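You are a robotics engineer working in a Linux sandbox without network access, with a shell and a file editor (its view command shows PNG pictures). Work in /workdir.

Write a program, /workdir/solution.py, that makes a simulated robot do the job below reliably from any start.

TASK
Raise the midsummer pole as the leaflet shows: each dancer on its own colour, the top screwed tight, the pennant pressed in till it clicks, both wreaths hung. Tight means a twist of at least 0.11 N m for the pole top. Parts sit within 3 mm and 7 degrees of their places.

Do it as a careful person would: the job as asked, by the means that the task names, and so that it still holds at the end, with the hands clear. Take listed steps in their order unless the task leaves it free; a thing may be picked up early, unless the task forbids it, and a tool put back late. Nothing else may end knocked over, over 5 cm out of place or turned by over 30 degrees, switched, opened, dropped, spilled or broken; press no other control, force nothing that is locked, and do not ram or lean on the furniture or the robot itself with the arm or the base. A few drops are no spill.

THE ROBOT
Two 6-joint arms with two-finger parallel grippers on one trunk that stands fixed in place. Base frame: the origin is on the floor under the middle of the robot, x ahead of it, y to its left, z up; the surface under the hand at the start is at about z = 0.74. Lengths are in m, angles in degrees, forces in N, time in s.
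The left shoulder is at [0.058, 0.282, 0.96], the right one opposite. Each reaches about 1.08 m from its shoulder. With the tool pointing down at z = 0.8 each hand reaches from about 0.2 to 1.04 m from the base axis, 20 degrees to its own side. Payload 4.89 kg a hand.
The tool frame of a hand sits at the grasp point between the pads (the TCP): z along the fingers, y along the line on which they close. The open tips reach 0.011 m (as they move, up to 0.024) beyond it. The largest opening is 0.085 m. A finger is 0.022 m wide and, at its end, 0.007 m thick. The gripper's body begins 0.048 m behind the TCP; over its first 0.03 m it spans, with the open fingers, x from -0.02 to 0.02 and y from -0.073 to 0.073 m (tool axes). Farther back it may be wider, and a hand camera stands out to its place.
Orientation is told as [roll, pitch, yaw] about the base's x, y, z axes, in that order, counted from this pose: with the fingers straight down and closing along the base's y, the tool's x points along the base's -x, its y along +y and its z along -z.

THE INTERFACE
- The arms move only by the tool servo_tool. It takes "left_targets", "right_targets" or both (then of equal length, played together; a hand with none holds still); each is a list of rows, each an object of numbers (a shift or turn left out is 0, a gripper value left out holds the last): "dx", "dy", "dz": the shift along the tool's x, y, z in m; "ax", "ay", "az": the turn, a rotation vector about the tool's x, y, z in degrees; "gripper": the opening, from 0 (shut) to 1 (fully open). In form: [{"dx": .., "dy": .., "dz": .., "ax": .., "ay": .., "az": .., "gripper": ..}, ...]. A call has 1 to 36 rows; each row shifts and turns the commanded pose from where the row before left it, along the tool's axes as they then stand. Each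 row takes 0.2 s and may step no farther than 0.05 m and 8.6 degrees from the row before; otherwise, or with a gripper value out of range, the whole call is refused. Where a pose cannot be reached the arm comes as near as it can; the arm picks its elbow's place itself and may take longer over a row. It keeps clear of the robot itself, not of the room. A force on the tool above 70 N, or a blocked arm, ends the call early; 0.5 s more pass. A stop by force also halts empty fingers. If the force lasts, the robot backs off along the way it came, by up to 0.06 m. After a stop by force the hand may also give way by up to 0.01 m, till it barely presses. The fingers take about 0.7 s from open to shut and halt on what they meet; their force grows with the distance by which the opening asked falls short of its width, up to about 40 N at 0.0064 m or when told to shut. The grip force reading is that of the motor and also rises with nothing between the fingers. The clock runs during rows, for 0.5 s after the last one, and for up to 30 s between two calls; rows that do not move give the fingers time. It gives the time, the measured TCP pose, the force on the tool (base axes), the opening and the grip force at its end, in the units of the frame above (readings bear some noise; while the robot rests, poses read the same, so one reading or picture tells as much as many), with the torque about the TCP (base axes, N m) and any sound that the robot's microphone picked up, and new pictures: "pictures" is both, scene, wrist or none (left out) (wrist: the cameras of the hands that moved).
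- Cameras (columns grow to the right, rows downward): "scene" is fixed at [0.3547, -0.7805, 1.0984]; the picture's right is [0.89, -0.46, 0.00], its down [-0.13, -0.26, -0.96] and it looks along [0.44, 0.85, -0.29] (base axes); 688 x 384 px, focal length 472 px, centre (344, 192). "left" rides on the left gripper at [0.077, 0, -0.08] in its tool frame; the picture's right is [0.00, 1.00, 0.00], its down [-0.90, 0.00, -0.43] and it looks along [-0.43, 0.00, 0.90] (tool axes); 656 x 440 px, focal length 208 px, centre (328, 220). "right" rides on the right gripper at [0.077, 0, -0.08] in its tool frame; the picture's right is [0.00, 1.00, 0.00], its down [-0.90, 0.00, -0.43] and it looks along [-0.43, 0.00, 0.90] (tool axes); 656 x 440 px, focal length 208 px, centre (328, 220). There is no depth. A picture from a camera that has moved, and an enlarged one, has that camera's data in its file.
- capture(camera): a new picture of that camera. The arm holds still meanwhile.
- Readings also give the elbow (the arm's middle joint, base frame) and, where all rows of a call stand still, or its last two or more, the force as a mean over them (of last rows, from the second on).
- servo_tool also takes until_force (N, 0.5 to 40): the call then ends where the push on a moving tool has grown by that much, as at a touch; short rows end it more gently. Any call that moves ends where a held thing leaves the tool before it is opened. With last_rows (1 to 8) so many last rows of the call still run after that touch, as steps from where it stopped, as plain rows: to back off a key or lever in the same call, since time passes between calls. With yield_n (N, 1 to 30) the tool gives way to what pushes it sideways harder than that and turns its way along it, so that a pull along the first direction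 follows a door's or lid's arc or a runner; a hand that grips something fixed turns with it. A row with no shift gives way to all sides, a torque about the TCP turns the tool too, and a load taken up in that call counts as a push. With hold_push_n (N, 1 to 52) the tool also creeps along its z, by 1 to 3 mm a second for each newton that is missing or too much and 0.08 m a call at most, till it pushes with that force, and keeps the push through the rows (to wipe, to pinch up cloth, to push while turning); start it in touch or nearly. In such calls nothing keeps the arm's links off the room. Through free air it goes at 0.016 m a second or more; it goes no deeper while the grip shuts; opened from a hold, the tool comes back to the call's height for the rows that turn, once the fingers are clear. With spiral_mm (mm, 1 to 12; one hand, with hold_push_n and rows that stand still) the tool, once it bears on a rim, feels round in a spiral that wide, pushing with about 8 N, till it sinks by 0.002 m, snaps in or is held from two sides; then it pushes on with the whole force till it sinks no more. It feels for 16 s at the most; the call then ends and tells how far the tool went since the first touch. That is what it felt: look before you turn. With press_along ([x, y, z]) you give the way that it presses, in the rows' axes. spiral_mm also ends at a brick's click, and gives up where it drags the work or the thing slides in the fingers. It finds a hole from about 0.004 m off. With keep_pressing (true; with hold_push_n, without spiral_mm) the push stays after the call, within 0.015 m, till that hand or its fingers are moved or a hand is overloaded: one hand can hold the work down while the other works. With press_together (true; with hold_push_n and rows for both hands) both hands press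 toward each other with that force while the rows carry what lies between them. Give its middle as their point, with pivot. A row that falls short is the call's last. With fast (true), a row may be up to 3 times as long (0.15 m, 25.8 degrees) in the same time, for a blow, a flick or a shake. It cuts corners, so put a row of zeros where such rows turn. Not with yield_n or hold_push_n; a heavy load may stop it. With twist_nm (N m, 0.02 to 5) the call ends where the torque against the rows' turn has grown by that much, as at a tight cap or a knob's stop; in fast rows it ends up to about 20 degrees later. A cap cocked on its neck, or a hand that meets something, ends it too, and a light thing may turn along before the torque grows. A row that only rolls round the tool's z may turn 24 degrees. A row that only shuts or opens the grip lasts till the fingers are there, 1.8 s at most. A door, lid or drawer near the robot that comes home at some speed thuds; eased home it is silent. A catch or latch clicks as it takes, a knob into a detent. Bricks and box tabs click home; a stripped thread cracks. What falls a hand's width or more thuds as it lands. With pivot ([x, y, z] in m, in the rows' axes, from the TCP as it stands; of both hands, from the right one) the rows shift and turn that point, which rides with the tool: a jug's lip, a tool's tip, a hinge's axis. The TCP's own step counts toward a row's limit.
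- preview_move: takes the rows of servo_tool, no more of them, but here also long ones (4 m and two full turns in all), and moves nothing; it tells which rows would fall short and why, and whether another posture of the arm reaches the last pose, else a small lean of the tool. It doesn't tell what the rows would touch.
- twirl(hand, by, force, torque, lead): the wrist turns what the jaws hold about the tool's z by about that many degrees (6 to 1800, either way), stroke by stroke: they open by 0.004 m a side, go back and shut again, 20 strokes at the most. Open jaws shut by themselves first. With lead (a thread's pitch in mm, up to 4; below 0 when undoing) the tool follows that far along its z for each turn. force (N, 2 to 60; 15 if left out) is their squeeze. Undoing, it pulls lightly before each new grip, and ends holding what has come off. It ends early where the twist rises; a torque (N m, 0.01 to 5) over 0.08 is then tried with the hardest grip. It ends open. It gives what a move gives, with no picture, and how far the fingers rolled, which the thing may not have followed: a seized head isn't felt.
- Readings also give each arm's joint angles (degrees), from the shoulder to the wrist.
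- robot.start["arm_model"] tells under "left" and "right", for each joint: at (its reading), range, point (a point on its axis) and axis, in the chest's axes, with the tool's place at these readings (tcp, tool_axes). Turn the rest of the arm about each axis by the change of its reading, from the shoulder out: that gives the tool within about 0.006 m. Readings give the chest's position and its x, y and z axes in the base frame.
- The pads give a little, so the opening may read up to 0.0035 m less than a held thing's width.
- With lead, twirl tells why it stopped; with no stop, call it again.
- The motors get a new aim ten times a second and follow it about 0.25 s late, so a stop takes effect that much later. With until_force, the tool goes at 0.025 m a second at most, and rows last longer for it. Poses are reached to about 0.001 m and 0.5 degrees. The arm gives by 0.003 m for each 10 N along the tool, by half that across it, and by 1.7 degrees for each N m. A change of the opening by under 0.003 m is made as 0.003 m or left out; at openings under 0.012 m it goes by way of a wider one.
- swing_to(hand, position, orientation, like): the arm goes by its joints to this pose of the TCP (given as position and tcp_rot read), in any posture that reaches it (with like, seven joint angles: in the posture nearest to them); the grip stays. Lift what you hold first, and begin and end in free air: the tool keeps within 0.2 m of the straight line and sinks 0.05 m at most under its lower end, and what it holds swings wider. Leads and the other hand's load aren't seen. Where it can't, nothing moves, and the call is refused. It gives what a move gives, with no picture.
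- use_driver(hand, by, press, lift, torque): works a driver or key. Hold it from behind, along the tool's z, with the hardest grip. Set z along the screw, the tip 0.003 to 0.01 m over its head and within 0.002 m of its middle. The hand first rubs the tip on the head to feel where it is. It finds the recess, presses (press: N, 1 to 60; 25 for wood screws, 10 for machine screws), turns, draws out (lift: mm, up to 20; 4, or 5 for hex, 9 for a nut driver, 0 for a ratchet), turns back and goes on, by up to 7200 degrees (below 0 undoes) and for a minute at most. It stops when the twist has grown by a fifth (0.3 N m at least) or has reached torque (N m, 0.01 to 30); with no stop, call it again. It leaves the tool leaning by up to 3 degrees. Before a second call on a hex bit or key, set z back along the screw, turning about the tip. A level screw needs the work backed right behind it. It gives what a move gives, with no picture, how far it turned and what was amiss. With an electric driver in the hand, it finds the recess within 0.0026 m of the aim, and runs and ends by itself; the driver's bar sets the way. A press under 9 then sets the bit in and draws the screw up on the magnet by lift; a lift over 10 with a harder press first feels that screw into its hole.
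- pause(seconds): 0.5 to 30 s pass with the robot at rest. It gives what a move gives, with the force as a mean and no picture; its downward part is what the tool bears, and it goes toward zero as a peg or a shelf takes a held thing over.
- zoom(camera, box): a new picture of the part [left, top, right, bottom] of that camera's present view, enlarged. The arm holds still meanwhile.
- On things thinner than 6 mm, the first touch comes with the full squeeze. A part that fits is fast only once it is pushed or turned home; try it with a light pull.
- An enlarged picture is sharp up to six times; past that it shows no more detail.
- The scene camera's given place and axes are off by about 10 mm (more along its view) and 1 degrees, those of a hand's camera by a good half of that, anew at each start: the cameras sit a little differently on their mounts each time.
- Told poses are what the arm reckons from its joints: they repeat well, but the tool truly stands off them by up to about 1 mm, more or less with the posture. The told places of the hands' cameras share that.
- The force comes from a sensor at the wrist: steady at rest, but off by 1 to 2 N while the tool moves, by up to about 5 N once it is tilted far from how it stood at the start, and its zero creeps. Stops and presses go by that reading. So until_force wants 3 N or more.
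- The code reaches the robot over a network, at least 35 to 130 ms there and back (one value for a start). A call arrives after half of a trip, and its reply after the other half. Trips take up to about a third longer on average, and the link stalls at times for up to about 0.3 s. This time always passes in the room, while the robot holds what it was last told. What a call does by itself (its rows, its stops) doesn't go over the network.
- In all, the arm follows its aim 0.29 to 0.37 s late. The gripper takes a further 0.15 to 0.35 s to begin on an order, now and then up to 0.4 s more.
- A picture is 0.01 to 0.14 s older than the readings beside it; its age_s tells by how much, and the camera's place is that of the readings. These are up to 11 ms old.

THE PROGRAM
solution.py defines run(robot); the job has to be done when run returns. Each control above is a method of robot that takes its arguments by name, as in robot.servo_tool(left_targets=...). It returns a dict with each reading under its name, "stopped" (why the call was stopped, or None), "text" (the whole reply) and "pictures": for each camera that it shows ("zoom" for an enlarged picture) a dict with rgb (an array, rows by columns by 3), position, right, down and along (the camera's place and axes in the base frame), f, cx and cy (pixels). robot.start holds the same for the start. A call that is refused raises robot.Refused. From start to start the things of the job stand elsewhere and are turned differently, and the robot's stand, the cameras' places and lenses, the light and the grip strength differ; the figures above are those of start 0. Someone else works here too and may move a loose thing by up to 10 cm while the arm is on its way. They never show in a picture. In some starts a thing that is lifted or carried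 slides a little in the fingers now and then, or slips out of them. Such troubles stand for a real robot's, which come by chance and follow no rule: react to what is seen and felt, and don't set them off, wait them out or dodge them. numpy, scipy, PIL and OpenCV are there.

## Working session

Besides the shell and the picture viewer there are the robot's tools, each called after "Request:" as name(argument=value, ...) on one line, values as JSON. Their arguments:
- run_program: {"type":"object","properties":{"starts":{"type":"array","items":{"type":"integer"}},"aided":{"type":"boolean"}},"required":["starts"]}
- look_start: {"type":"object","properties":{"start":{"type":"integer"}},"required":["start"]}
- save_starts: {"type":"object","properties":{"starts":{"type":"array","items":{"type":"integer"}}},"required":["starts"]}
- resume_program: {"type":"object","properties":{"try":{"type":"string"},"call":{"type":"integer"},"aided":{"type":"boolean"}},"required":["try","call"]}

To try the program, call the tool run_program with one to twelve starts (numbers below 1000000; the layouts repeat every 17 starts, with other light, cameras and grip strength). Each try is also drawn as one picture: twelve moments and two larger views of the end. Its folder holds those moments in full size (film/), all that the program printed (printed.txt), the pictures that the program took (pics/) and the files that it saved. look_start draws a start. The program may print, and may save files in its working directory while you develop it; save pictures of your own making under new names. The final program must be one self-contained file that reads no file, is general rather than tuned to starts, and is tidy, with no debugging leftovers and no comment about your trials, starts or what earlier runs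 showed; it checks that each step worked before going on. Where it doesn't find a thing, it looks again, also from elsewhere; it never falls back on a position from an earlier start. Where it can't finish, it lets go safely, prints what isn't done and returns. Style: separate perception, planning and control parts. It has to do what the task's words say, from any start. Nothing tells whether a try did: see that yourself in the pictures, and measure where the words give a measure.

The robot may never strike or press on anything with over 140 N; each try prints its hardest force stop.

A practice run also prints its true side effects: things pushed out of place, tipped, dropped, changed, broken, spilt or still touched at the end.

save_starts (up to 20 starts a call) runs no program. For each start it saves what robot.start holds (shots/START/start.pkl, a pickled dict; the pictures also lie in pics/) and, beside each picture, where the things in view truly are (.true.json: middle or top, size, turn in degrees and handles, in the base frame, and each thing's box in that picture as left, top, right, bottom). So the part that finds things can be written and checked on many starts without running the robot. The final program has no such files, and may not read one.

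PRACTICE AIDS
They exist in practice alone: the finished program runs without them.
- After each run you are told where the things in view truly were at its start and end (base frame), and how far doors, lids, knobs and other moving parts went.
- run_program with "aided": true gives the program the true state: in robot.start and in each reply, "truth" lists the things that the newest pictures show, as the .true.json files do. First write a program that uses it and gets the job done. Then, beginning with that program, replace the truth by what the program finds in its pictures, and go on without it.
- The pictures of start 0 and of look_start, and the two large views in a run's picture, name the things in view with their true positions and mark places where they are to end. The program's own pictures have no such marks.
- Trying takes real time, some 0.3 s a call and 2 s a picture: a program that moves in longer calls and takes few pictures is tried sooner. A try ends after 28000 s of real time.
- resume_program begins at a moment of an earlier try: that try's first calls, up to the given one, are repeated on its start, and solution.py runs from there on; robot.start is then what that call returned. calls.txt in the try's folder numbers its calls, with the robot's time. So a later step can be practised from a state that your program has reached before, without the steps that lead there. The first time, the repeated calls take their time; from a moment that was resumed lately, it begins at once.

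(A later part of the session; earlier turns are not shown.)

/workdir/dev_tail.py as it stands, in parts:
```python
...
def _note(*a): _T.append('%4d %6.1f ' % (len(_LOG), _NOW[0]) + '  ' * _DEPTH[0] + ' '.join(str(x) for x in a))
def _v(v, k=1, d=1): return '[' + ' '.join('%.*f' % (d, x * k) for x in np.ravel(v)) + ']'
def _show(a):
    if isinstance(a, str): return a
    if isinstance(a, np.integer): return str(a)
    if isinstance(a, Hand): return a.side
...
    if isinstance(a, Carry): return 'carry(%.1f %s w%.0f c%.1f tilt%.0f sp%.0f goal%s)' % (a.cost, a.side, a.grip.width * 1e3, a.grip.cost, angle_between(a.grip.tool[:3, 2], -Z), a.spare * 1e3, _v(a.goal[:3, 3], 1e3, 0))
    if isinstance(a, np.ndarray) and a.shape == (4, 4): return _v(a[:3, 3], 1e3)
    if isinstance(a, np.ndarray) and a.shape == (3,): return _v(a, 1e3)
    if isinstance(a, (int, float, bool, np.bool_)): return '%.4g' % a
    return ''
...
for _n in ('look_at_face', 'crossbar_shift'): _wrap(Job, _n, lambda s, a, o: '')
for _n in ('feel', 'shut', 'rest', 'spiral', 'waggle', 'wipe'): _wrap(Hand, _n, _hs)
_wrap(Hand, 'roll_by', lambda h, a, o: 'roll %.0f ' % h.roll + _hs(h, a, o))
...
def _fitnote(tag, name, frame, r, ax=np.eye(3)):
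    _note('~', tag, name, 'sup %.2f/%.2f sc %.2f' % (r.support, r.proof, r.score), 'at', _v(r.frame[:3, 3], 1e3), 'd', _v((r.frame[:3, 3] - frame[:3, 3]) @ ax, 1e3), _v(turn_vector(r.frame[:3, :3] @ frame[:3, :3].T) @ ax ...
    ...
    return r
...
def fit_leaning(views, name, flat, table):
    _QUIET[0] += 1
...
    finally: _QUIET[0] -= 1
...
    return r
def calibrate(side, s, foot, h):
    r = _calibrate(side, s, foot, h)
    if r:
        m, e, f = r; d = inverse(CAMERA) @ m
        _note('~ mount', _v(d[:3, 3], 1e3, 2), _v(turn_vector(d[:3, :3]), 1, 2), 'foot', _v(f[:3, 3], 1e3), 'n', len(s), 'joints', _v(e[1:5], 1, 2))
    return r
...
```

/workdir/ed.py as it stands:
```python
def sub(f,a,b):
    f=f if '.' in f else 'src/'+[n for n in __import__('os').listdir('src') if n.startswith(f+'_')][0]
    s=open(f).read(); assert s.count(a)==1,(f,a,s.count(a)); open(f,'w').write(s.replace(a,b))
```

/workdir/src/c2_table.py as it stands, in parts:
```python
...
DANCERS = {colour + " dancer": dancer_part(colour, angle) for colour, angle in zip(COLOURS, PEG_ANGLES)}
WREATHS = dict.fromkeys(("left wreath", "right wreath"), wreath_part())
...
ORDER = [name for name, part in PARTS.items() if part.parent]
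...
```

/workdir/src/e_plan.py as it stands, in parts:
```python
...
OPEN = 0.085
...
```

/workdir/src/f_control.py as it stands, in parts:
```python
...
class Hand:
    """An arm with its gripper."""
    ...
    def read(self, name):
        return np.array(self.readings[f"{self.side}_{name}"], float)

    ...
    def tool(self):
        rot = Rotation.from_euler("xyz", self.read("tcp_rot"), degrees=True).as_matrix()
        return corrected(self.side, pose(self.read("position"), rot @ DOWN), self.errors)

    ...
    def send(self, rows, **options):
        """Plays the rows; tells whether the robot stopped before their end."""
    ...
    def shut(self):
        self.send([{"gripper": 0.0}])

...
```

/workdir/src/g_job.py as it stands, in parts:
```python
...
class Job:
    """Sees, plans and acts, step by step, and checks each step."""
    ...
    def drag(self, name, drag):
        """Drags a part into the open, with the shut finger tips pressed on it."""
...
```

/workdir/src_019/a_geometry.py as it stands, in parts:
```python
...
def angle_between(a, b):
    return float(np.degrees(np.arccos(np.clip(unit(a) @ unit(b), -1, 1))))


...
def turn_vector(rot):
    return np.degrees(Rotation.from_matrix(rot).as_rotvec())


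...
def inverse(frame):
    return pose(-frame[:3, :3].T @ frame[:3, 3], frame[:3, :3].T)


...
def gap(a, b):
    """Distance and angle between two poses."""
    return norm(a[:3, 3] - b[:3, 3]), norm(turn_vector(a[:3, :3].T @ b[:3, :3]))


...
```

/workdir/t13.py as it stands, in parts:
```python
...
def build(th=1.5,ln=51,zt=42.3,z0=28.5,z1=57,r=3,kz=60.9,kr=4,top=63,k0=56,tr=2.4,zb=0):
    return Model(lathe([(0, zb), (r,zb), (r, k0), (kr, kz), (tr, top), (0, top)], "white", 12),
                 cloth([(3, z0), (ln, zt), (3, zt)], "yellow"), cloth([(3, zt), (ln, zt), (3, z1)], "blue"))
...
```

```bash
cd /workdir && export OMP_NUM_THREADS=1 OPENBLAS_NUM_THREADS=1 && cat > stress_tail.py <<'E'
# ---- development only: lets parts fall on the way, to practise the recovery
MOST_MISHAPS = 10
_PLAN = {}
_travel, _play = Job.travel, Hand.play
def _s_travel(self, hand, goal, scene=None):
    if 'rng' not in _PLAN:
        rng = _PLAN['rng'] = np.random.default_rng(int(1e4 * abs(hand.read('position') * [1, 30, 900]).sum()))
        _PLAN['names'] = [n for n in ORDER if rng.uniform() < (0.35 if n in DANCERS or n in WREATHS else 0.5)]
        print('drops', [n.split()[0] for n in _PLAN['names']])
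    _PLAN['now'] = hand.holds in _PLAN['names']
    try: return _travel(self, hand, goal, scene)
    finally: _PLAN['now'] = False
def _s_play(self, poses, **options):
    if _PLAN.get('now') and self.holds and len(poses) > 14 and not options:
        _PLAN['names'].remove(self.holds); _PLAN['now'] = False
        way = np.r_[0, np.cumsum([gap(a, b)[0] for a, b in zip(poses, poses[1:])])]
        k = min(int(np.searchsorted(way, way[-1] * _PLAN['rng'].uniform(.25, .95))), len(poses) - 3)
        if k > 30: _play(self, poses[:k - 12]); poses, k = poses[k - 12:], 12
        rows = []
        for i, there in enumerate(poses[:k + 3]):
            step, self.aim = inverse(self.aim) @ there, there
            rows.append(dict(zip(("dx", "dy", "dz", "ax", "ay", "az"), map(float, np.r_[step[:3, 3], turn_vector(step[:3, :3])]))))
            if i == max(k - 2, 0): rows[-1]['gripper'] = min(1, (self.opening + .008) / OPEN)
        _note('DROP', self.holds, _show(poses[k]))
        self.send(rows + [{}] * 2); self.shut()
        return True
    return _play(self, poses, **options)
Job.travel, Hand.play = _s_travel, _s_play
Job.face_outward = lambda *a: True
E
cat > build.sh <<'E'
#!/bin/bash
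# build.sh [dev|stress]: concatenates the sources into solution.py
cd /workdir
cat src/a_geometry.py src/a2_arm.py src/b_mesh.py src/c_parts.py src/c2_table.py src/d_vision.py src/d2_sight.py src/e_plan.py src/f_control.py src/g_job.py > solution.py
[ -n "$1" ] && cat dev_tail.py >> solution.py
[ "$1" = stress ] && cat stress_tail.py >> solution.py
python -c "import solution" && (python -m pyflakes solution.py 2>/dev/null | head; true)
E
python - <<'E'
from ed import sub
sub('dev_tail.py',"for _n in ('feel', 'shut', 'rest', 'spiral', 'waggle')","for _n in ('feel', 'shut', 'rest', 'spiral', 'waggle', 'wipe')")
sub('dev_tail.py',"    if isinstance(a, Carry):","    if isinstance(a, Drag): return 'drag(%.1f %s %s lean%.0f)' % (a.cost, a.side, _v(a.shift, 1e3, 0), angle_between(a.tool[:3, 2], -Z))\n    if isinstance(a, Carry):")
sub('dev_tail.py',"def calibrate(side, s, foot, h):","""_lean = fit_leaning
def fit_leaning(views, name, flat, table):
    _QUIET[0] += 1
    try: r = _lean(views, name, flat, table)
    finally: _QUIET[0] -= 1
    if r is not flat: _fitnote('lean', name, flat.frame, r)
    return r
def calibrate(side, s, foot, h):""")
E
./build.sh dev; timeout 500 python mock.py 8 drop:red_dancer move:top > tmp/m1.txt 2>&1 & 
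sleep 5; cd /workdir; ./build.sh stress; timeout 500 python mock.py 13 > tmp/m2.txt 2>&1; wait; cat tmp/m1.txt tmp/m2.txt; grep -E "DROP|MISHAP" tmp/mock13/trace.txt
```

```text
white  0.2/0.1 Mishap: the red dancer slipped out of the fingers
purple 0.3/0.1 yellow 0.1/0.1 blue d 0.1/0.1 red da 0.2/0.2 Mishap: the top is not where it was
pole 0.4/5.9 crossb 0.1/0.3 top 0.1/0.5 pennan 1.1/0.1 left w 3.6/0.4 right  3.5/0.3 The pole stands.
at ['98', '268']
sim 919 cpu 171 calls 523
facing [0, -1, 0, 0, 1] fitted 11 screwed 1333
drops ['purple', 'right']
Mishap: the purple dancer slipped out of the fingers
Mishap: not found: purple dancer
Mishap: not found: purple dancer
Mishap: not found: purple dancer
Mishap: not found: purple dancer
Mishap: not found: purple dancer
Mishap: not found: purple dancer
Mishap: not found: purple dancer
Mishap: not found: purple dancer
Mishap: not found: purple dancer
Not done: fitting the purple dancer, fitting the red dancer, fitting the blue dancer, fitting the yellow dancer, fitting the white dancer, fitting the pole, fitting the crossbar, fitting the top, fitting the pennant, fitting the left wreath, fitting the right wreath, turning the purple dancer outward, turning the red dancer outward, turning the blue dancer outward, turning the yellow dancer outward, turning the white dancer outward, tightening the top, pressing the pennant home
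at ['67', '98', '129', '160', '191', '222', '253', '284', '315', '346']
sim 585 cpu 295 calls 347
facing [142, 121, -2, 109, 138] fitted 0 screwed 0
  65  146.1       DROP purple dancer [801.1 21.3 865.1]
  67  150.9         MISHAP the purple dancer slipped out of the fingers
  98  199.6   MISHAP not found: purple dancer
 129  247.3   MISHAP not found: purple dancer
 160  295.0   MISHAP not found: purple dancer
 191  342.7   MISHAP not found: purple dancer
 222  390.4   MISHAP not found: purple dancer
 253  438.1   MISHAP not found: purple dancer
 284  485.8   MISHAP not found: purple dancer
 315  533.5   MISHAP not found: purple dancer
 346  581.2   MISHAP not found: purple dancer
```

```bash
cd /workdir; ls; wc -l src/*; cat build.sh; cat src/stress_tail.py 2>/dev/null || cat stress_tail.py
```

```text
build.sh
dev.py
dev_tail.py
ds.py
ed.py
kin.py
lv.py
mock.py
mont.py
pd.py
pd2.py
pf.py
pics
pl.py
runs
shots
solution.py
src
src_015
src_017
src_018
src_019
start0
stress_tail.py
t1.py
t10.py
t11.py
t12.py
t13.py
t14.py
t15.py
t16.py
t17.py
t18.py
t19.py
t2.py
t20.py
t21.py
t21b.py
t21c.py
t22.py
t23.py
t24.py
t25.py
t26.py
t27.py
t28.py
t29.py
t3.py
t30.py
t31.py
t32.py
t33.py
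t34.py
t35.py
t4.py
t5.py
t6.py
t7.py
t8.py
t9.py
tmp
tp.py
tq.py
truth.py
vf.py
x1.py
x2.py
xb.sh
xlib.py
xsee.py
    61 src/a2_arm.py
   112 src/a_geometry.py
    98 src/b_mesh.py
   203 src/c2_table.py
   116 src/c_parts.py
   236 src/d2_sight.py
   389 src/d_vision.py
   551 src/e_plan.py
   152 src/f_control.py
   641 src/g_job.py
  2559 total
#!/bin/bash
# build.sh [dev|stress]: concatenates the sources into solution.py
cd /workdir
cat src/a_geometry.py src/a2_arm.py src/b_mesh.py src/c_parts.py src/c2_table.py src/d_vision.py src/d2_sight.py src/e_plan.py src/f_control.py src/g_job.py > solution.py
[ -n "$1" ] && cat dev_tail.py >> solution.py
[ "$1" = stress ] && cat stress_tail.py >> solution.py
python -c "import solution" && (python -m pyflakes solution.py 2>/dev/null | head; true)
# ---- development only: lets parts fall on the way, to practise the recovery
MOST_MISHAPS = 10
_PLAN = {}
_travel, _play = Job.travel, Hand.play
def _s_travel(self, hand, goal, scene=None):
    if 'rng' not in _PLAN:
        rng = _PLAN['rng'] = np.random.default_rng(int(1e4 * abs(hand.read('position') * [1, 30, 900]).sum()))
        _PLAN['names'] = [n for n in ORDER if rng.uniform() < (0.35 if n in DANCERS or n in WREATHS else 0.5)]
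        print('drops', [n.split()[0] for n in _PLAN['names']])
    _PLAN['now'] = hand.holds in _PLAN['names']
    try: return _travel(self, hand, goal, scene)
    finally: _PLAN['now'] = False
def _s_play(self, poses, **options):
    if _PLAN.get('now') and self.holds and len(poses) > 14 and not options:
        _PLAN['names'].remove(self.holds); _PLAN['now'] = False
        way = np.r_[0, np.cumsum([gap(a, b)[0] for a, b in zip(poses, poses[1:])])]
        k = min(int(np.searchsorted(way, way[-1] * _PLAN['rng'].uniform(.25, .95))), len(poses) - 3)
        if k > 30: _play(self, poses[:k - 12]); poses, k = poses[k - 12:], 12
        rows = []
        for i, there in enumerate(poses[:k + 3]):
            step, self.aim = inverse(self.aim) @ there, there
            rows.append(dict(zip(("dx", "dy", "dz", "ax", "ay", "az"), map(float, np.r_[step[:3, 3], turn_vector(step[:3, :3])]))))
            if i == max(k - 2, 0): rows[-1]['gripper'] = min(1, (self.opening + .008) / OPEN)
        _note('DROP', self.holds, _show(poses[k]))
        self.send(rows + [{}] * 2); self.shut()
        return True
    return _play(self, poses, **options)
Job.travel, Hand.play = _s_travel, _s_play
Job.face_outward = lambda *a: True
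```

```bash
cd /workdir; cat src/g_job.py | sed -n 1,330p
```

```text
# =============================================================================
# THE JOB
# =============================================================================
TABLE_BOX = (138, 15, 518, 270)     # the part of a hand's picture that shows the table from an outlook
OUTLOOKS = [("right", 0.70, -0.33, 0), ("right", 0.70, -0.07, 0), ("left", 0.70, 0.19, 0), ("left", 0.70, 0.47, 0)]
FURTHER_OUTLOOKS = [("right", 0.80, -0.45, 50), ("right", 0.78, 0.08, -50), ("left", 0.78, 0.0, 50),
                    ("left", 0.82, 0.30, 0), ("left", 0.80, 0.62, -50)]
SEEN = 0.6                          # the least merit of a fit that is trusted
SAG = 0.013                         # room under a carried part, in case it slides in the fingers
LEAD, TWIST = 0.00125, 0.18         # the thread's lead, and the twist to which the top is tightened (N m)
# Offsets, in steps of its play, for a part that will not go in: along the line of sight, and across it.
RETRIES = [(0, 0), (-1, 0), (1, 0), (0, 0), (0, 1), (0, -1), (-2, 0), (2, 0), (-1, 1), (1, -1), (1, 1), (-1, -1)]
LAST_TOUCHES = {**{name: f"turning the {name} outward" for name in DANCERS},
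                "top": "tightening the top", "pennant": "pressing the pennant home"}
MOST_STEPS, MOST_MISHAPS = 90, 12


class Job:
    """Sees, plans and acts, step by step, and checks each step."""

    def __init__(self, robot):
        readings = dict(robot.start)
        self.robot = robot
        self.hands = {side: Hand(robot, side, readings) for side in SIDES}
        self.eyes = {side: Eye(robot, self.hands[side]) for side in SIDES}
        self.scene = Scene()
        self.site = None            # where the foot is to stand
        self.attempt = None         # the grip that is being tried
        self.origin = None          # the grip by which the held part was taken, and the pose from which
        self.surveyed = False

    # ----- getting about

    def travel(self, hand, goal, scene=None):
        """Takes a hand to a pose through free air, once the other one is out of the way."""
        scene = scene or self.scene
        other = self.hands[other_side(hand.side)]
        for mover, there in ((other, scene.stays[other.side]), (hand, goal)):
            if gap(mover.aim, there)[0] > 0.01 or mover is hand:
                load = None
                if mover.holds:
                    load = apply(mover.held, PARTS[mover.holds].model.cloud[::3])
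                    load = np.vstack([load] + [load[::2] - SAG * tool[2, :3] for tool in (mover.aim, there)])
                legs = scene.room(mover.side).route(mover.aim, there, mover.opening, load)
                if legs is None:
                    raise Mishap(f"the {mover.side} arm finds no free way")
                mover.follow(legs)

    # ----- looking

    def survey(self, outlooks):
        """Pictures of the table from above: enlarged ones, and whole ones."""
        near, wide = [], []
        for side, x, y, yaw in outlooks:
            tool = outlook(self.scene, side, x, y, yaw)
            if tool is not None:
                self.travel(self.hands[side], tool)
                near.append(self.eyes[side].view(TABLE_BOX))
                wide.append(self.eyes[side].view())
        return near, wide

    def calibrate(self, side):
        """Works out a camera's mount by looking at the foot from all sides, well above all that is not yet known."""
        hand, eye, scene = self.hands[side], self.eyes[side], self.scene
        aloft, sightings = scene.copy(), []
        aloft.table += 0.215
        for tool in calibration_poses(aloft, side):
            self.travel(hand, tool, aloft)
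            view = eye.view_of("foot", scene.frames["foot"], 0.03)
            found = find(screened([view], scene, "foot"), scene, "foot", around(scene.frames["foot"][:3, 3], 0.09))
            found = found and fit_part([view], "foot", found.frame, (0.015, 0.015, 0.015, 2, 2, 2), COARSE)
            if found and found.support > 0.4:
                sightings.append((view.tool, inverse(view.camera) @ found.frame))
        height_spread = 0.0002 if self.eyes[other_side(side)].calibrated else 0.003
        solved = calibrate(side, sightings, scene.frames["foot"], height_spread)
        if solved is None:
            raise Mishap("the pictures of the foot do not agree")
        eye.mount, hand.errors, scene.frames["foot"] = solved
        eye.calibrated, hand.aim = True, corrected(side, hand.aim, hand.errors)
        scene.table = scene.frames["foot"][2, 3]

    def take_stock(self):
        """Looks over the table, and finds each thing that is not where it was believed to be."""
        scene = self.scene
        near, wide = self.survey(OUTLOOKS)
        if not all(eye.calibrated for eye in self.eyes.values()):
            scene.frames.clear()
            if self.seek(["leaflet", "foot"], near, wide).count("foot"):
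                self.seek(["foot"], *self.survey(FURTHER_OUTLOOKS))
            for side in SIDES:
                if "foot" in scene.frames and not self.eyes[side].calibrated:
                    self.calibrate(side)
                    for view in (view for view in near + wide if view.side == side):
                        view.camera = corrected(side, view.tool, self.hands[side].errors) @ self.eyes[side].mount
            scene.frames.clear()
        else:
            self.forget_moved(near)
        if set(self.seek(SEARCH_ORDER, near, wide)) - set(FIXTURES):
            self.surveyed = True
            more_near, more_wide = self.survey(FURTHER_OUTLOOKS)
            missing = set(self.seek(SEARCH_ORDER, near + more_near, wide + more_wide)) - set(FIXTURES)
            if missing:
                raise Mishap("not found: " + ", ".join(sorted(missing)))
        self.surveyed = True

    def forget_moved(self, views):
        """Gives up the places of loose parts that are gone from them, and of fitted ones that are seen elsewhere."""
        scene = self.scene
        if "foot" in scene.frames:
            found = find(screened(views, scene, "foot", *scene.fitted), scene, "foot",
                         around(scene.frames["foot"][:3, 3], 0.2))
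            if found:
                scene.move_foot(found.frame)
        for name in ORDER:
            if name in scene.frames and looks_gone(views, scene, name):
                if name not in scene.fitted or merit_of(find_anywhere(views, scene, name, True)) > 1.2:
                    scene.forget(name)

    def seek(self, names, near, wide):
        """Finds those of the things whose places are not known; gives the names of those still missing."""
        scene = self.scene
        for name in names:
            if name not in scene.frames:
                found = find_anywhere(wide if name == "leaflet" else near, scene, name, fallen=self.surveyed)
                if found:
                    scene.frames[name] = found.frame
            if name == "foot" and name in scene.frames:
                self.note_seated([other for other in ORDER if other in names], near)
        left, right = WREATHS
        if left in scene.frames and right in scene.frames and not {left, right} & set(scene.fitted):
            scene.frames[right], scene.frames[left] = sorted((scene.frames[left], scene.frames[right]),
                                                             key=lambda frame: frame[1, 3])
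        return [name for name in names if name not in scene.frames]

    def note_seated(self, names, views):
        scene = self.scene
        for name in names:
            found = name not in scene.frames and scene.has_seat(name) and find_seated(views, scene, name)
            if found:
                scene.note_in_seat(name, found.frame)

    def look_at(self, hand, name, spread, frame=None):
        """A close look at a thing that is not in the hand. Gives its Fit, or None if it isn't there."""
        frame = self.scene.frames[name] if frame is None else frame
        view = self.eyes[hand.side].view_of(name, frame)
        spread = KEYED if name == "pole" and frame[2, 2] > 0.9 else spread
        found = fit_nearby(screened([view], self.scene, name), name, frame, spread)
        if spread == ON_LEVEL and found.support < 0.7:
            found = fit_leaning([view], name, found, self.scene.table)
        found.facing = facing_of(view, found.frame) if name in DANCERS else None
        return found if merit_of(found) > SEEN else None

    def look_again(self, hand, name):
        """Notes just where a loose part lies."""
        found = self.look_at(hand, name, ON_LEVEL)
        if found is None:
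            self.scene.forget(name)
            raise Mishap(f"the {name} is not where it was")
        self.scene.frames[name] = PARTS[name].squared(found.frame)

    def look_at_foot(self, hand):
        """Notes how the foot has shifted, if it is in sight."""
        frame = self.scene.frames["foot"]
        views = screened([self.eyes[hand.side].view_of("foot", frame)], self.scene, "foot")
        found = fit_part(views, "foot", frame, ON_LEVEL, COARSE)
        if merit_of(found) > 1.2:
            self.scene.move_foot(found.frame)
        elif hand.aim[2, 2] < -0.7 and resemblance(views, PARTS["foot"].model, frame) < 0.75:
            raise Mishap("the foot is not where it was")

    def look_at_parent(self, hand, name):
        """Notes how the part stands on which this one belongs."""
        parent = PARTS[name].parent
        if parent == "foot":
            return self.look_at_foot(hand)
        found = self.look_at(hand, parent, SHAKEN if name in WREATHS else IN_SEAT)
        if name in WREATHS and not (found and found.proof > 0.5):
            raise Mishap("the crossbar is not where it was")
        if found:
            self.scene.frames[parent] = found.frame

    def look_at_face(self, hand, name, rolls):
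        """Looks down on a fitted dancer at one roll of the wrist after another; gives its heading, or None."""
        for roll in sorted(set(rolls), key=lambda roll: abs(roll - hand.roll)):
            hand.roll_by(roll - hand.roll, 20)
            found = self.look_at(hand, name, IN_SEAT)
            if found is None:
                raise Mishap(f"the {name} is not in its place")
            self.scene.frames[name] = PARTS[name].squared(pose(found.frame[:3, 3]))
            if found.facing is not None:
                return found.facing
        return None

    def crossbar_shift(self, hand, way):
        """How much farther along that way the crossbar is seen than before; inf if it isn't seen."""
        found = self.look_at(hand, "crossbar", SHAKEN)
        return (found.frame - self.scene.frames["crossbar"])[:3, 3] @ way if found and found.proof > 0.45 else np.inf

    def look_in_hand(self, hand, grip):
        """Notes how the held part sits in the fingers."""
        frame = hand.tool @ hand.held
        view = self.eyes[hand.side].view_of(hand.holds, frame)
        found = pose_in_hand(view, hand.holds, frame, grip.point)
        if found.support > 0.4:
            hand.held = inverse(view.tool) @ found.frame

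    # ----- taking and putting

    def grasp(self, hand, name, carry):
        """Shuts the fingers on a thing. Tells False, having touched nothing, if it needs a new plan."""
        scene, grip = self.scene, carry.grip
        planned, back, wide = scene.frames[name], stand_off(name, grip), grip.width + carry.spare
        self.attempt = attempt_of(name, hand.side, grip)
        self.travel(hand, backed(planned @ grip.tool, back))
        hand.open(wide)
        if name == "foot" or name in scene.fitted:
            self.look_at_foot(hand)
        if name in scene.fitted:
            found = self.look_at(hand, name, IN_SEAT)
            scene.frames[name] = found.frame if found else scene.frames[name]
        elif name != "foot":
            self.look_again(hand, name)
        if gap(scene.frames[name], planned)[0] > 0.006 or gap(scene.frames[name], planned)[1] > 8:
            return False
        tool = scene.frames[name] @ grip.tool
        hand.move(backed(tool, back))
        self.reach_in(hand, tool, back, wide)
        hand.shut()
        if abs(hand.opening - grip.width) > 0.004:
            raise Mishap(f"the fingers missed the {name}")
        return True

    def reach_in(self, hand, tool, back, wide):
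        """Feels the open fingers forward to the pose."""
        hand.way_out = wide, back
        if hand.feel(back * tool[:3, 2], 5):
            short = gap(hand.tool, tool)[0]
            if short > 0.003:
                hand.way_out = wide, back - short
                raise Mishap("the fingers met something on their way")
            hand.move(backed(hand.aim, 0.001), 0.25)

    def lift(self, hand, name, grip):
        frame = self.scene.frames[name]
        hand.holds, hand.held, self.origin = name, inverse(hand.tool) @ frame, (grip, frame)
        hand.way_out = grip.width + 0.008, stand_off(name, grip)
        self.scene.forget(name)
        if hand.feel(lift_for(name) * Z, 12):
            hand.rest()
            raise Mishap(f"the {name} is stuck")

    def feel_in(self, hand, tool, way, entry, spiral=True):
        """Feels the held part along the way till it bears, with the tool at that pose; tells whether it got there."""
        def short():
            return (tool[:3, 3] - hand.tool[:3, 3]) @ way

        hand.trim(shifted(tool, -(entry + 0.003) * way))
        bears = hand.feel((entry + 0.008) * way, 4, 0.002)
        for angle in (4, -8, 12, -16, 8) if hand.holds in ("pole", "crossbar") else ():
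            if short() > 0.003:
                hand.waggle(way, (hand.tool @ hand.held)[:3, 3], angle)
        if short() > 0.003 and spiral:
            hand.spiral(way)
        if bears and short() <= 0.003:
            return True
        hand.move(shifted(hand.aim, -(entry + 0.014 - short()) * way), 0.25)
        return False

    def slip_on(self, hand, tool, way, entry):
        """Slips an eyelet over its pin, in two stages; tells whether it went on.

        The pole gives way to less force than can be felt, so it is watched."""
        hand.trim(shifted(tool, -(entry + 0.003) * way))
        short = entry + 0.003
        for left in (entry - 0.008, 0.0):
            stopped = hand.feel((short - left) * way, 4, 0.002)
            hand.rest()
            shift = np.inf if stopped else self.crossbar_shift(hand, way)
            if shift > 0.002:
                hand.move(shifted(tool, -(entry + 0.014) * way), 0.15)
                return False
            short = (tool - hand.tool)[:3, 3] @ way + shift
        hand.move(shifted(hand.aim, short * way - 0.003 * Z), 0.25)
        return True

    def set_down(self, hand, grip, goal):
        """Puts the held part on the table, or into the rack."""
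        name, planned = hand.holds, goal @ grip.tool
        part, racked = PARTS[name], name in ("pole", "pennant") and goal[2, 2] > 0.9
        self.travel(hand, shifted(planned, (0.025 + 0.019 * racked) * Z))
        self.look_in_hand(hand, grip)
        goal = part.nearest(planned @ hand.held, goal)
        if racked:
            if not self.feel_in(hand, goal @ inverse(hand.held), -Z, 0.019):
                raise Mishap(f"the {name} does not go back")
        else:
            hand.move(shifted(goal @ inverse(hand.held), 0.008 * Z))
            hand.feel(-0.014 * Z, 3, 0.002)
        hand.let_go()
        found = self.look_at(hand, name, ON_LEVEL, goal)
        if found is None:
            raise Mishap(f"the {name} did not stay where it was put")
        self.scene.frames[name] = part.squared(found.frame)

    def set_aside(self, name, carry):
        """Moves a part to a handier place on the table."""
        hand = self.hands[carry.side]
        if self.grasp(hand, name, carry):
            self.lift(hand, name, carry.grip)
            self.set_down(hand, carry.grip, carry.goal)

    def drag(self, name, drag):
        """Drags a part into the open, with the shut finger tips pressed on it."""
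        scene = self.scene
        hand, planned = self.hands[drag.side], scene.frames[name]
        scene.failures += [("drag", name), (name, drag.shift.tobytes())]
        self.travel(hand, backed(drag.tool, 0.05))
        hand.open(0.04)
        self.look_again(hand, name)
        if gap(scene.frames[name], planned)[0] < 0.008:
            tool = shifted(drag.tool, apply(scene.frames[name], PARTS[name].touch) - apply(planned, PARTS[name].touch))
            hand.shut()
            hand.way_out = 0.0, 0.05
            hand.move(backed(tool, 0.012))
            hand.feel(0.025 * tool[:3, 2], 3, 0.002)
            hand.wipe(drag.shift)
            hand.let_go()
            scene.forget(name)
```

```bash
cd /workdir; cat src/g_job.py | sed -n 330,641p
```

```text
            scene.forget(name)
            self.take_stock()

    def free_up(self, name, site=None):
        """Carries or drags an awkward part to a better place, or off the foot's site; tells False if it can't."""
        carry = carry_aside(self.scene, name, site, twice=site is None)
        drag = None if carry else best_drag(self.scene, name, site)
        if carry:
            self.set_aside(name, carry)
        elif drag:
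            self.drag(name, drag)
        return bool(carry or drag)

    def slide_foot(self, carry):
        """Drags the foot to its site."""
        hand, scene = self.hands[carry.side], self.scene
        if self.grasp(hand, "pole" if "pole" in scene.fitted else "foot", carry):
            start = scene.frames["foot"]
            tool = inverse(start) @ shifted(hand.aim, 0.0005 * Z)
            hand.follow([[between(start, carry.goal, share) @ tool for share in np.linspace(0, 1, 9)]], 0.3)
            scene.move_foot(carry.goal)
            hand.let_go()
            self.look_at_foot(hand)

    def seating(self, hand, planned):
        """The tool's pose, near the planned one, at which the held part sits in its place; and the way in."""
        (seats, way), any_spin = self.scene.seats(hand.holds), hand.holds == "pennant" and planned[2, 2] > -0.5
        return PARTS[hand.holds].nearest(planned @ hand.held, seats[0], any_spin) @ inverse(hand.held), way

    def insert(self, hand, grip, planned):
        """Brings the held part before its place, lines it up by sight, and feels it in."""
        name, taken = hand.holds, hand.held
        entry, stiff = PARTS[name].entry, PARTS[name].stiff
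        tool, way = self.seating(hand, planned)
        self.travel(hand, shifted(tool, -hover_for(name) * way))
        self.look_in_hand(hand, grip)
        self.look_at_foot(hand)
        tool, way = self.seating(hand, planned)
        if gap(tool, planned)[0] > 0.025 or gap(tool, planned)[1] > 15:
            if putting_cost(self.scene.room(hand.side, PARTS[name].parent), name, tool, way,
                            grip._replace(tool=np.eye(4)), hover_for(name)) == np.inf:
                raise Mishap(f"the {name} cannot be put in as it is held")
        if name == "crossbar":
            aside = -np.sign(tool[0, 1]) * 0.028 * tool[:3, 1]
            hand.move(shifted(tool, aside - (entry + 0.014) * way))
            self.look_at_parent(hand, name)
        for count, offset in enumerate(RETRIES):
            hand.move(shifted(self.seating(hand, planned)[0], -(entry + 0.014) * way))
            if count % 4 == 3:
                hand.held = taken
            self.look_in_hand(hand, grip)
            if name != "crossbar":
                self.look_at_parent(hand, name)
            tool, way = self.seating(hand, planned)
            sight = (tool @ hand.held)[:3, 3] + EYE * Z * (name in WREATHS) - (tool @ CAMERA)[:3, 3]
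            tool = shifted(tool, axes_from(way, sight)[:, [1, 0]] @ offset * PARTS[name].play - stiff * way)
            spiral = name != "pennant" and (name != "top" or count % 4 == 3)
            if (self.slip_on(hand, tool, way, entry) if name in WREATHS
                    else self.feel_in(hand, tool, way, entry - stiff, spiral)):
                return
        hand.move(shifted(tool, -hover_for(name) * way), 0.25)
        raise Mishap(f"the {name} does not go in")

    def fit_in(self, name, carry):
        """Takes a part to its place, and checks that it sits there."""
        hand, part, grip, scene = self.hands[carry.side], PARTS[name], carry.grip, self.scene
        if not self.grasp(hand, name, carry):
            return
        self.lift(hand, name, grip)
        self.insert(hand, grip, carry.goal @ grip.tool)
        frame = hand.tool @ hand.held
        hand.let_go()
        if part.parent == "foot":
            self.look_at_foot(hand)
        seat = part.nearest(frame, scene.seats(name)[0][0], name == "pennant")
        seat = shifted(seat, (part.stiff - 0.003 * (name in WREATHS)) * Z)
        found = self.look_at(hand, name, ANYHOW if name in WREATHS else IN_SEAT, seat)
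        if found is None:
            raise Mishap(f"the {name} is not in its place")
        scene.frames[name] = part.squared(found.frame)
        if gap(found.frame, seat)[0] < 0.006:
            scene.note_in_seat(name, found.frame)

    # ----- the last touches

    def turn_dancer(self, name):
        """Turns a fitted dancer on its peg till it looks outward."""
        scene = self.scene
        handy = min(SIDES, key=lambda side: gap(self.hands[side].aim, scene.frames[name])[0])
        turning = best_turning(scene, name, handy)
        if not (turning and self.face_outward(name, *turning)):
            print(f"The {name} may not look outward.")
        scene.finished.add(name)

    def face_outward(self, name, side, low, high):
        """Looks and turns by turns, with the wrist's roll between low and high; tells whether it succeeded."""
        scene, hand, grip = self.scene, self.hands[side], TURN_GRIP
        back, wide = stand_off(name, grip), grip.width + 0.008
        over = backed(scene.frames[name] @ grip.tool, back)
        outward = heading(scene.frames[name][:3, 3] - scene.frames["foot"][:3, 3])
        front = heading(rolled(side, over, 0)[:3, 0]) - outward
        rolls = [np.clip(wrap(front + aside), low, high) for aside in (0, 120, -120)]
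        self.travel(hand, rolled(side, over, min(rolls, key=lambda roll: abs(roll - hand.roll))))
        for _ in range(4):
            facing = self.look_at_face(hand, name, rolls)
            if facing is None or abs(wrap(facing - outward)) < 3.5:
                return facing is not None
            angle = np.clip(wrap(facing - outward), low - high, high - low)
            first = np.clip(rolls[0] - angle, max(low, low - angle), min(high, high - angle))
            hand.open(wide)
            hand.roll_by(first - hand.roll, 20)
            tool = rolled(side, scene.frames[name] @ grip.tool, first)
            hand.move(backed(tool, back))
            self.reach_in(hand, tool, back, wide)
            hand.shut()
            hand.roll_by(angle, 12)
            hand.let_go()
        return False

    def press_home(self, hand):
        """Pushes down, harder step by step, till there is a click or the push is firm; tells whether it clicked."""
        start, unloaded = hand.aim, hand.read("wrist_force")[2]
        for depth in np.arange(0.002, 0.021, 0.002):
            hand.play([shifted(start, -depth * Z)] * 2)
            if hand.heard("snap", "click"):
                return True
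            if hand.read("wrist_force")[2] - unloaded > 34:
                break
        return False

    def press_pennant(self):
        """Presses the pennant home with the shut fingers."""
        scene = self.scene
        knob = apply(scene.frames["pennant"], (0, 0, PENNANT_HEIGHT))
        side, tool = best_press(scene, knob + (tip_reach(0) + 0.02) * Z)
        hand = self.hands[side]
        self.travel(hand, shifted(tool, 0.03 * Z))
        found = self.look_at(hand, "top", IN_SEAT)
        if found is None:
            raise Mishap("the top is not on the pole")
        hand.shut()
        seat = pose(apply(found.frame, (0, 0, TOP_HEIGHT - SOCKET)), scene.frames["pennant"][:3, :3])
        home = pose(seat[:3, 3] + (PENNANT_HEIGHT + tip_reach(0)) * Z, tool[:3, :3])
        hand.trim(shifted(home, 0.012 * Z))
        hand.way_out = 0.0, 0.045
        if not hand.feel(-0.016 * Z, 4, 0.002):
            scene.forget("pennant")
            raise Mishap("the pennant is not in the top")
        pressed = self.press_home(hand) or hand.tool[2, 3] - home[2, 3] < 0.002
        hand.let_go()
        if not pressed or self.look_at(hand, "pennant", IN_SEAT, seat) is None:
            raise Mishap("the pennant does not go home")
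        scene.frames["pennant"] = seat
        scene.finished.add("pennant")

    def nip_up(self, hand, axis, idle):
        """Turns the top on in small steps; tells whether it has then been twisted tight."""
        twists = []
        while len(twists) < 8 and hand.roll < 165:
            hand.roll_by(5, 2.5)
            twists.append(hand.read("moment") @ axis - idle)
            if len(twists) > 1 and min(twists[-2:]) > TWIST:
                return True
        return len(twists) > 5 and np.mean(twists[-4:]) > 0.75 * TWIST

    def screw_down(self, hand, place, axis, wide):
        """Turns the top, stroke by stroke, till it is tight. If that comes too soon, it is eased back once."""
        angle, eased_back = 0.0, False
        for _ in range(9):
            idle, first = hand.read("moment") @ axis, hand.roll
            hand.shut()
            if abs(hand.opening - SCREW_GRIP.width) > 0.004:
                raise Mishap("the fingers missed the top")
            seated = hand.roll_by(150 - hand.roll, 10, hold_push_n=3, twist_nm=0.06)
            tight = seated and self.nip_up(hand, axis, idle)
            if tight and angle < 300 and not eased_back:
                hand.roll_by(-160 - hand.roll, 10)
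                tight, eased_back = False, True
            angle += hand.roll - first
            hand.open(wide)
            if tight:
                return
            hand.roll_by(-160 - hand.roll, 22)
            hand.trim(pose(place - min(THREAD_START, LEAD * angle / 360) * axis, axes_from(-axis, hand.aim[:3, 1])))
        raise Mishap("the top does not get tight")

    def tighten(self):
        """Screws the top down with one hand while the other holds the pole."""
        scene = self.scene
        hold = best_screwing(scene)
        if hold is None:
            raise Mishap("the hands cannot reach the pole and its top")
        holder, hand = self.hands[hold.side], self.hands[other_side(hold.side)]
        if not self.grasp(holder, "pole", hold):
            return
        scene.stays[holder.side] = holder.aim
        back, wide = stand_off("top", SCREW_GRIP), SCREW_GRIP.width + 0.008
        self.travel(hand, rolled(hand.side, backed(scene.frames["top"] @ SCREW_GRIP.tool, back), -160))
        hand.open(wide)
        found = self.look_at(hand, "top", IN_SEAT)
        if found is None:
            raise Mishap("the top is not on the pole")
        place, axis = apply(found.frame, SCREW_GRIP.tool[:3, 3]), scene.frames["pole"][:3, 2]
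        tool = pose(place, axes_from(-axis, hand.aim[:3, 1]))
        hand.trim(backed(tool, back))
        self.reach_in(hand, tool, back, wide)
        self.screw_down(hand, place, axis, wide)
        hand.let_go()
        holder.let_go()
        scene.stays[hand.side] = hand.aim
        self.travel(holder, parked(holder.side))
        scene.stays = {side: parked(side) for side in SIDES}
        self.look_at_foot(hand)
        self.look_at_parent(hand, "left wreath")
        found = self.look_at(hand, "top", IN_SEAT, shifted(scene.frames["top"], -THREAD_START * axis))
        if found is None:
            raise Mishap("the top is not on the pole")
        scene.frames["top"] = PARTS["top"].squared(found.frame)
        scene.finished.add("top")

    # ----- the order of things

    def bring_foot(self):
        """Does one thing toward having the foot where both hands reach it; tells False if nothing is left to do."""
        scene = self.scene
        if self.site is not None:
            distance, angle = gap(scene.frames["foot"], self.site)
            if distance < 0.015 and angle < 10:
                return False
        site, blockers = plan_site(scene)
        if blockers and self.free_up(blockers[0], site[:3, 3]):
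            return True
        carry = site is not None and not blockers and best_slide(scene, site)
        self.site = site if carry else scene.frames["foot"]
        if carry:
            self.slide_foot(carry)
        return True

    def advance(self):
        """Does the next step of the leaflet, or what must be done to make it possible."""
        scene = self.scene
        if self.bring_foot():
            return
        for name in LAST_TOUCHES:
            if name in scene.fitted and name not in scene.finished:
                return (self.turn_dancer(name) if name in DANCERS
                        else self.tighten() if name == "top" else self.press_pennant())
        waiting = [name for name in ORDER if name not in scene.fitted]
        dancers = [name for name in waiting if name in DANCERS]
        early = dancers or ([name for name in waiting if name != "pennant"] if waiting[0] == "pole" else waiting[:1])
        carries = {name: carry_home(scene, name, limit=7) for name in early}
        for name in early:
            aside = not carries[name] and carry_aside(scene, name)
            if aside:
                return self.set_aside(name, aside)
        options = [(carries.get(name) or carry_home(scene, name, limit=16), name) for name in dancers or waiting[:1]]
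        carry, name = min(options, key=lambda option: option[0].cost if option[0] else np.inf)
        if carry:
            self.fit_in(name, carry)
        elif not self.free_up(name):
            raise Mishap(f"no hand can bring the {name} to its place")

    def left_to_do(self):
        return (["fitting the " + name for name in ORDER if name not in self.scene.fitted]
                + [work for name, work in LAST_TOUCHES.items() if name not in self.scene.finished])

    def empty_hands(self):
        """Puts back what is held, and takes the fingers off everything."""
        scene = self.scene
        for hand in sorted(self.hands.values(), key=lambda hand: hand.aim[2, 2]):
            if hand.holds and self.origin:
                (grip, frame), self.origin = self.origin, None
                self.set_down(hand, grip, frame)
            if hand.holds:
                self.travel(hand, free_release(scene, hand.side, hand.holds, hand.aim, hand.held))
                hand.feel(-0.04 * Z, 3)
            if hand.way_out:
                hand.let_go()
        for side, hand in self.hands.items():
            if gap(scene.stays[side], parked(side))[0] > 0.01:
                scene.stays[other_side(side)] = self.hands[other_side(side)].aim
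                self.travel(hand, parked(side))
                break
        scene.stays = {side: parked(side) for side in SIDES}

    def carry_out(self):
        """Works through the leaflet. After a mishap, and at the end, it looks everything over anew."""
        mishaps, in_doubt, just_looked = 0, True, False
        for _ in range(MOST_STEPS):
            try:
                if mishaps >= MOST_MISHAPS or just_looked and not self.left_to_do():
                    self.empty_hands()
                    self.travel(self.hands["left"], parked("left"))
                    break
                just_looked = in_doubt or not self.left_to_do()
                if just_looked:
                    self.empty_hands()
                    self.take_stock()
                    in_doubt = False
                else:
                    self.advance()
            except (Mishap, self.robot.Refused) as mishap:
                print("Mishap:", mishap)
                self.scene.failures.append(self.attempt)
                mishaps, in_doubt, just_looked, self.attempt = mishaps + 1, True, False, None
                if mishaps > MOST_MISHAPS + 3:
                    break
        print("Not done: " + ", ".join(self.left_to_do()) if self.left_to_do() else "The pole stands.")


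def run(robot):
    Job(robot).carry_out()
```

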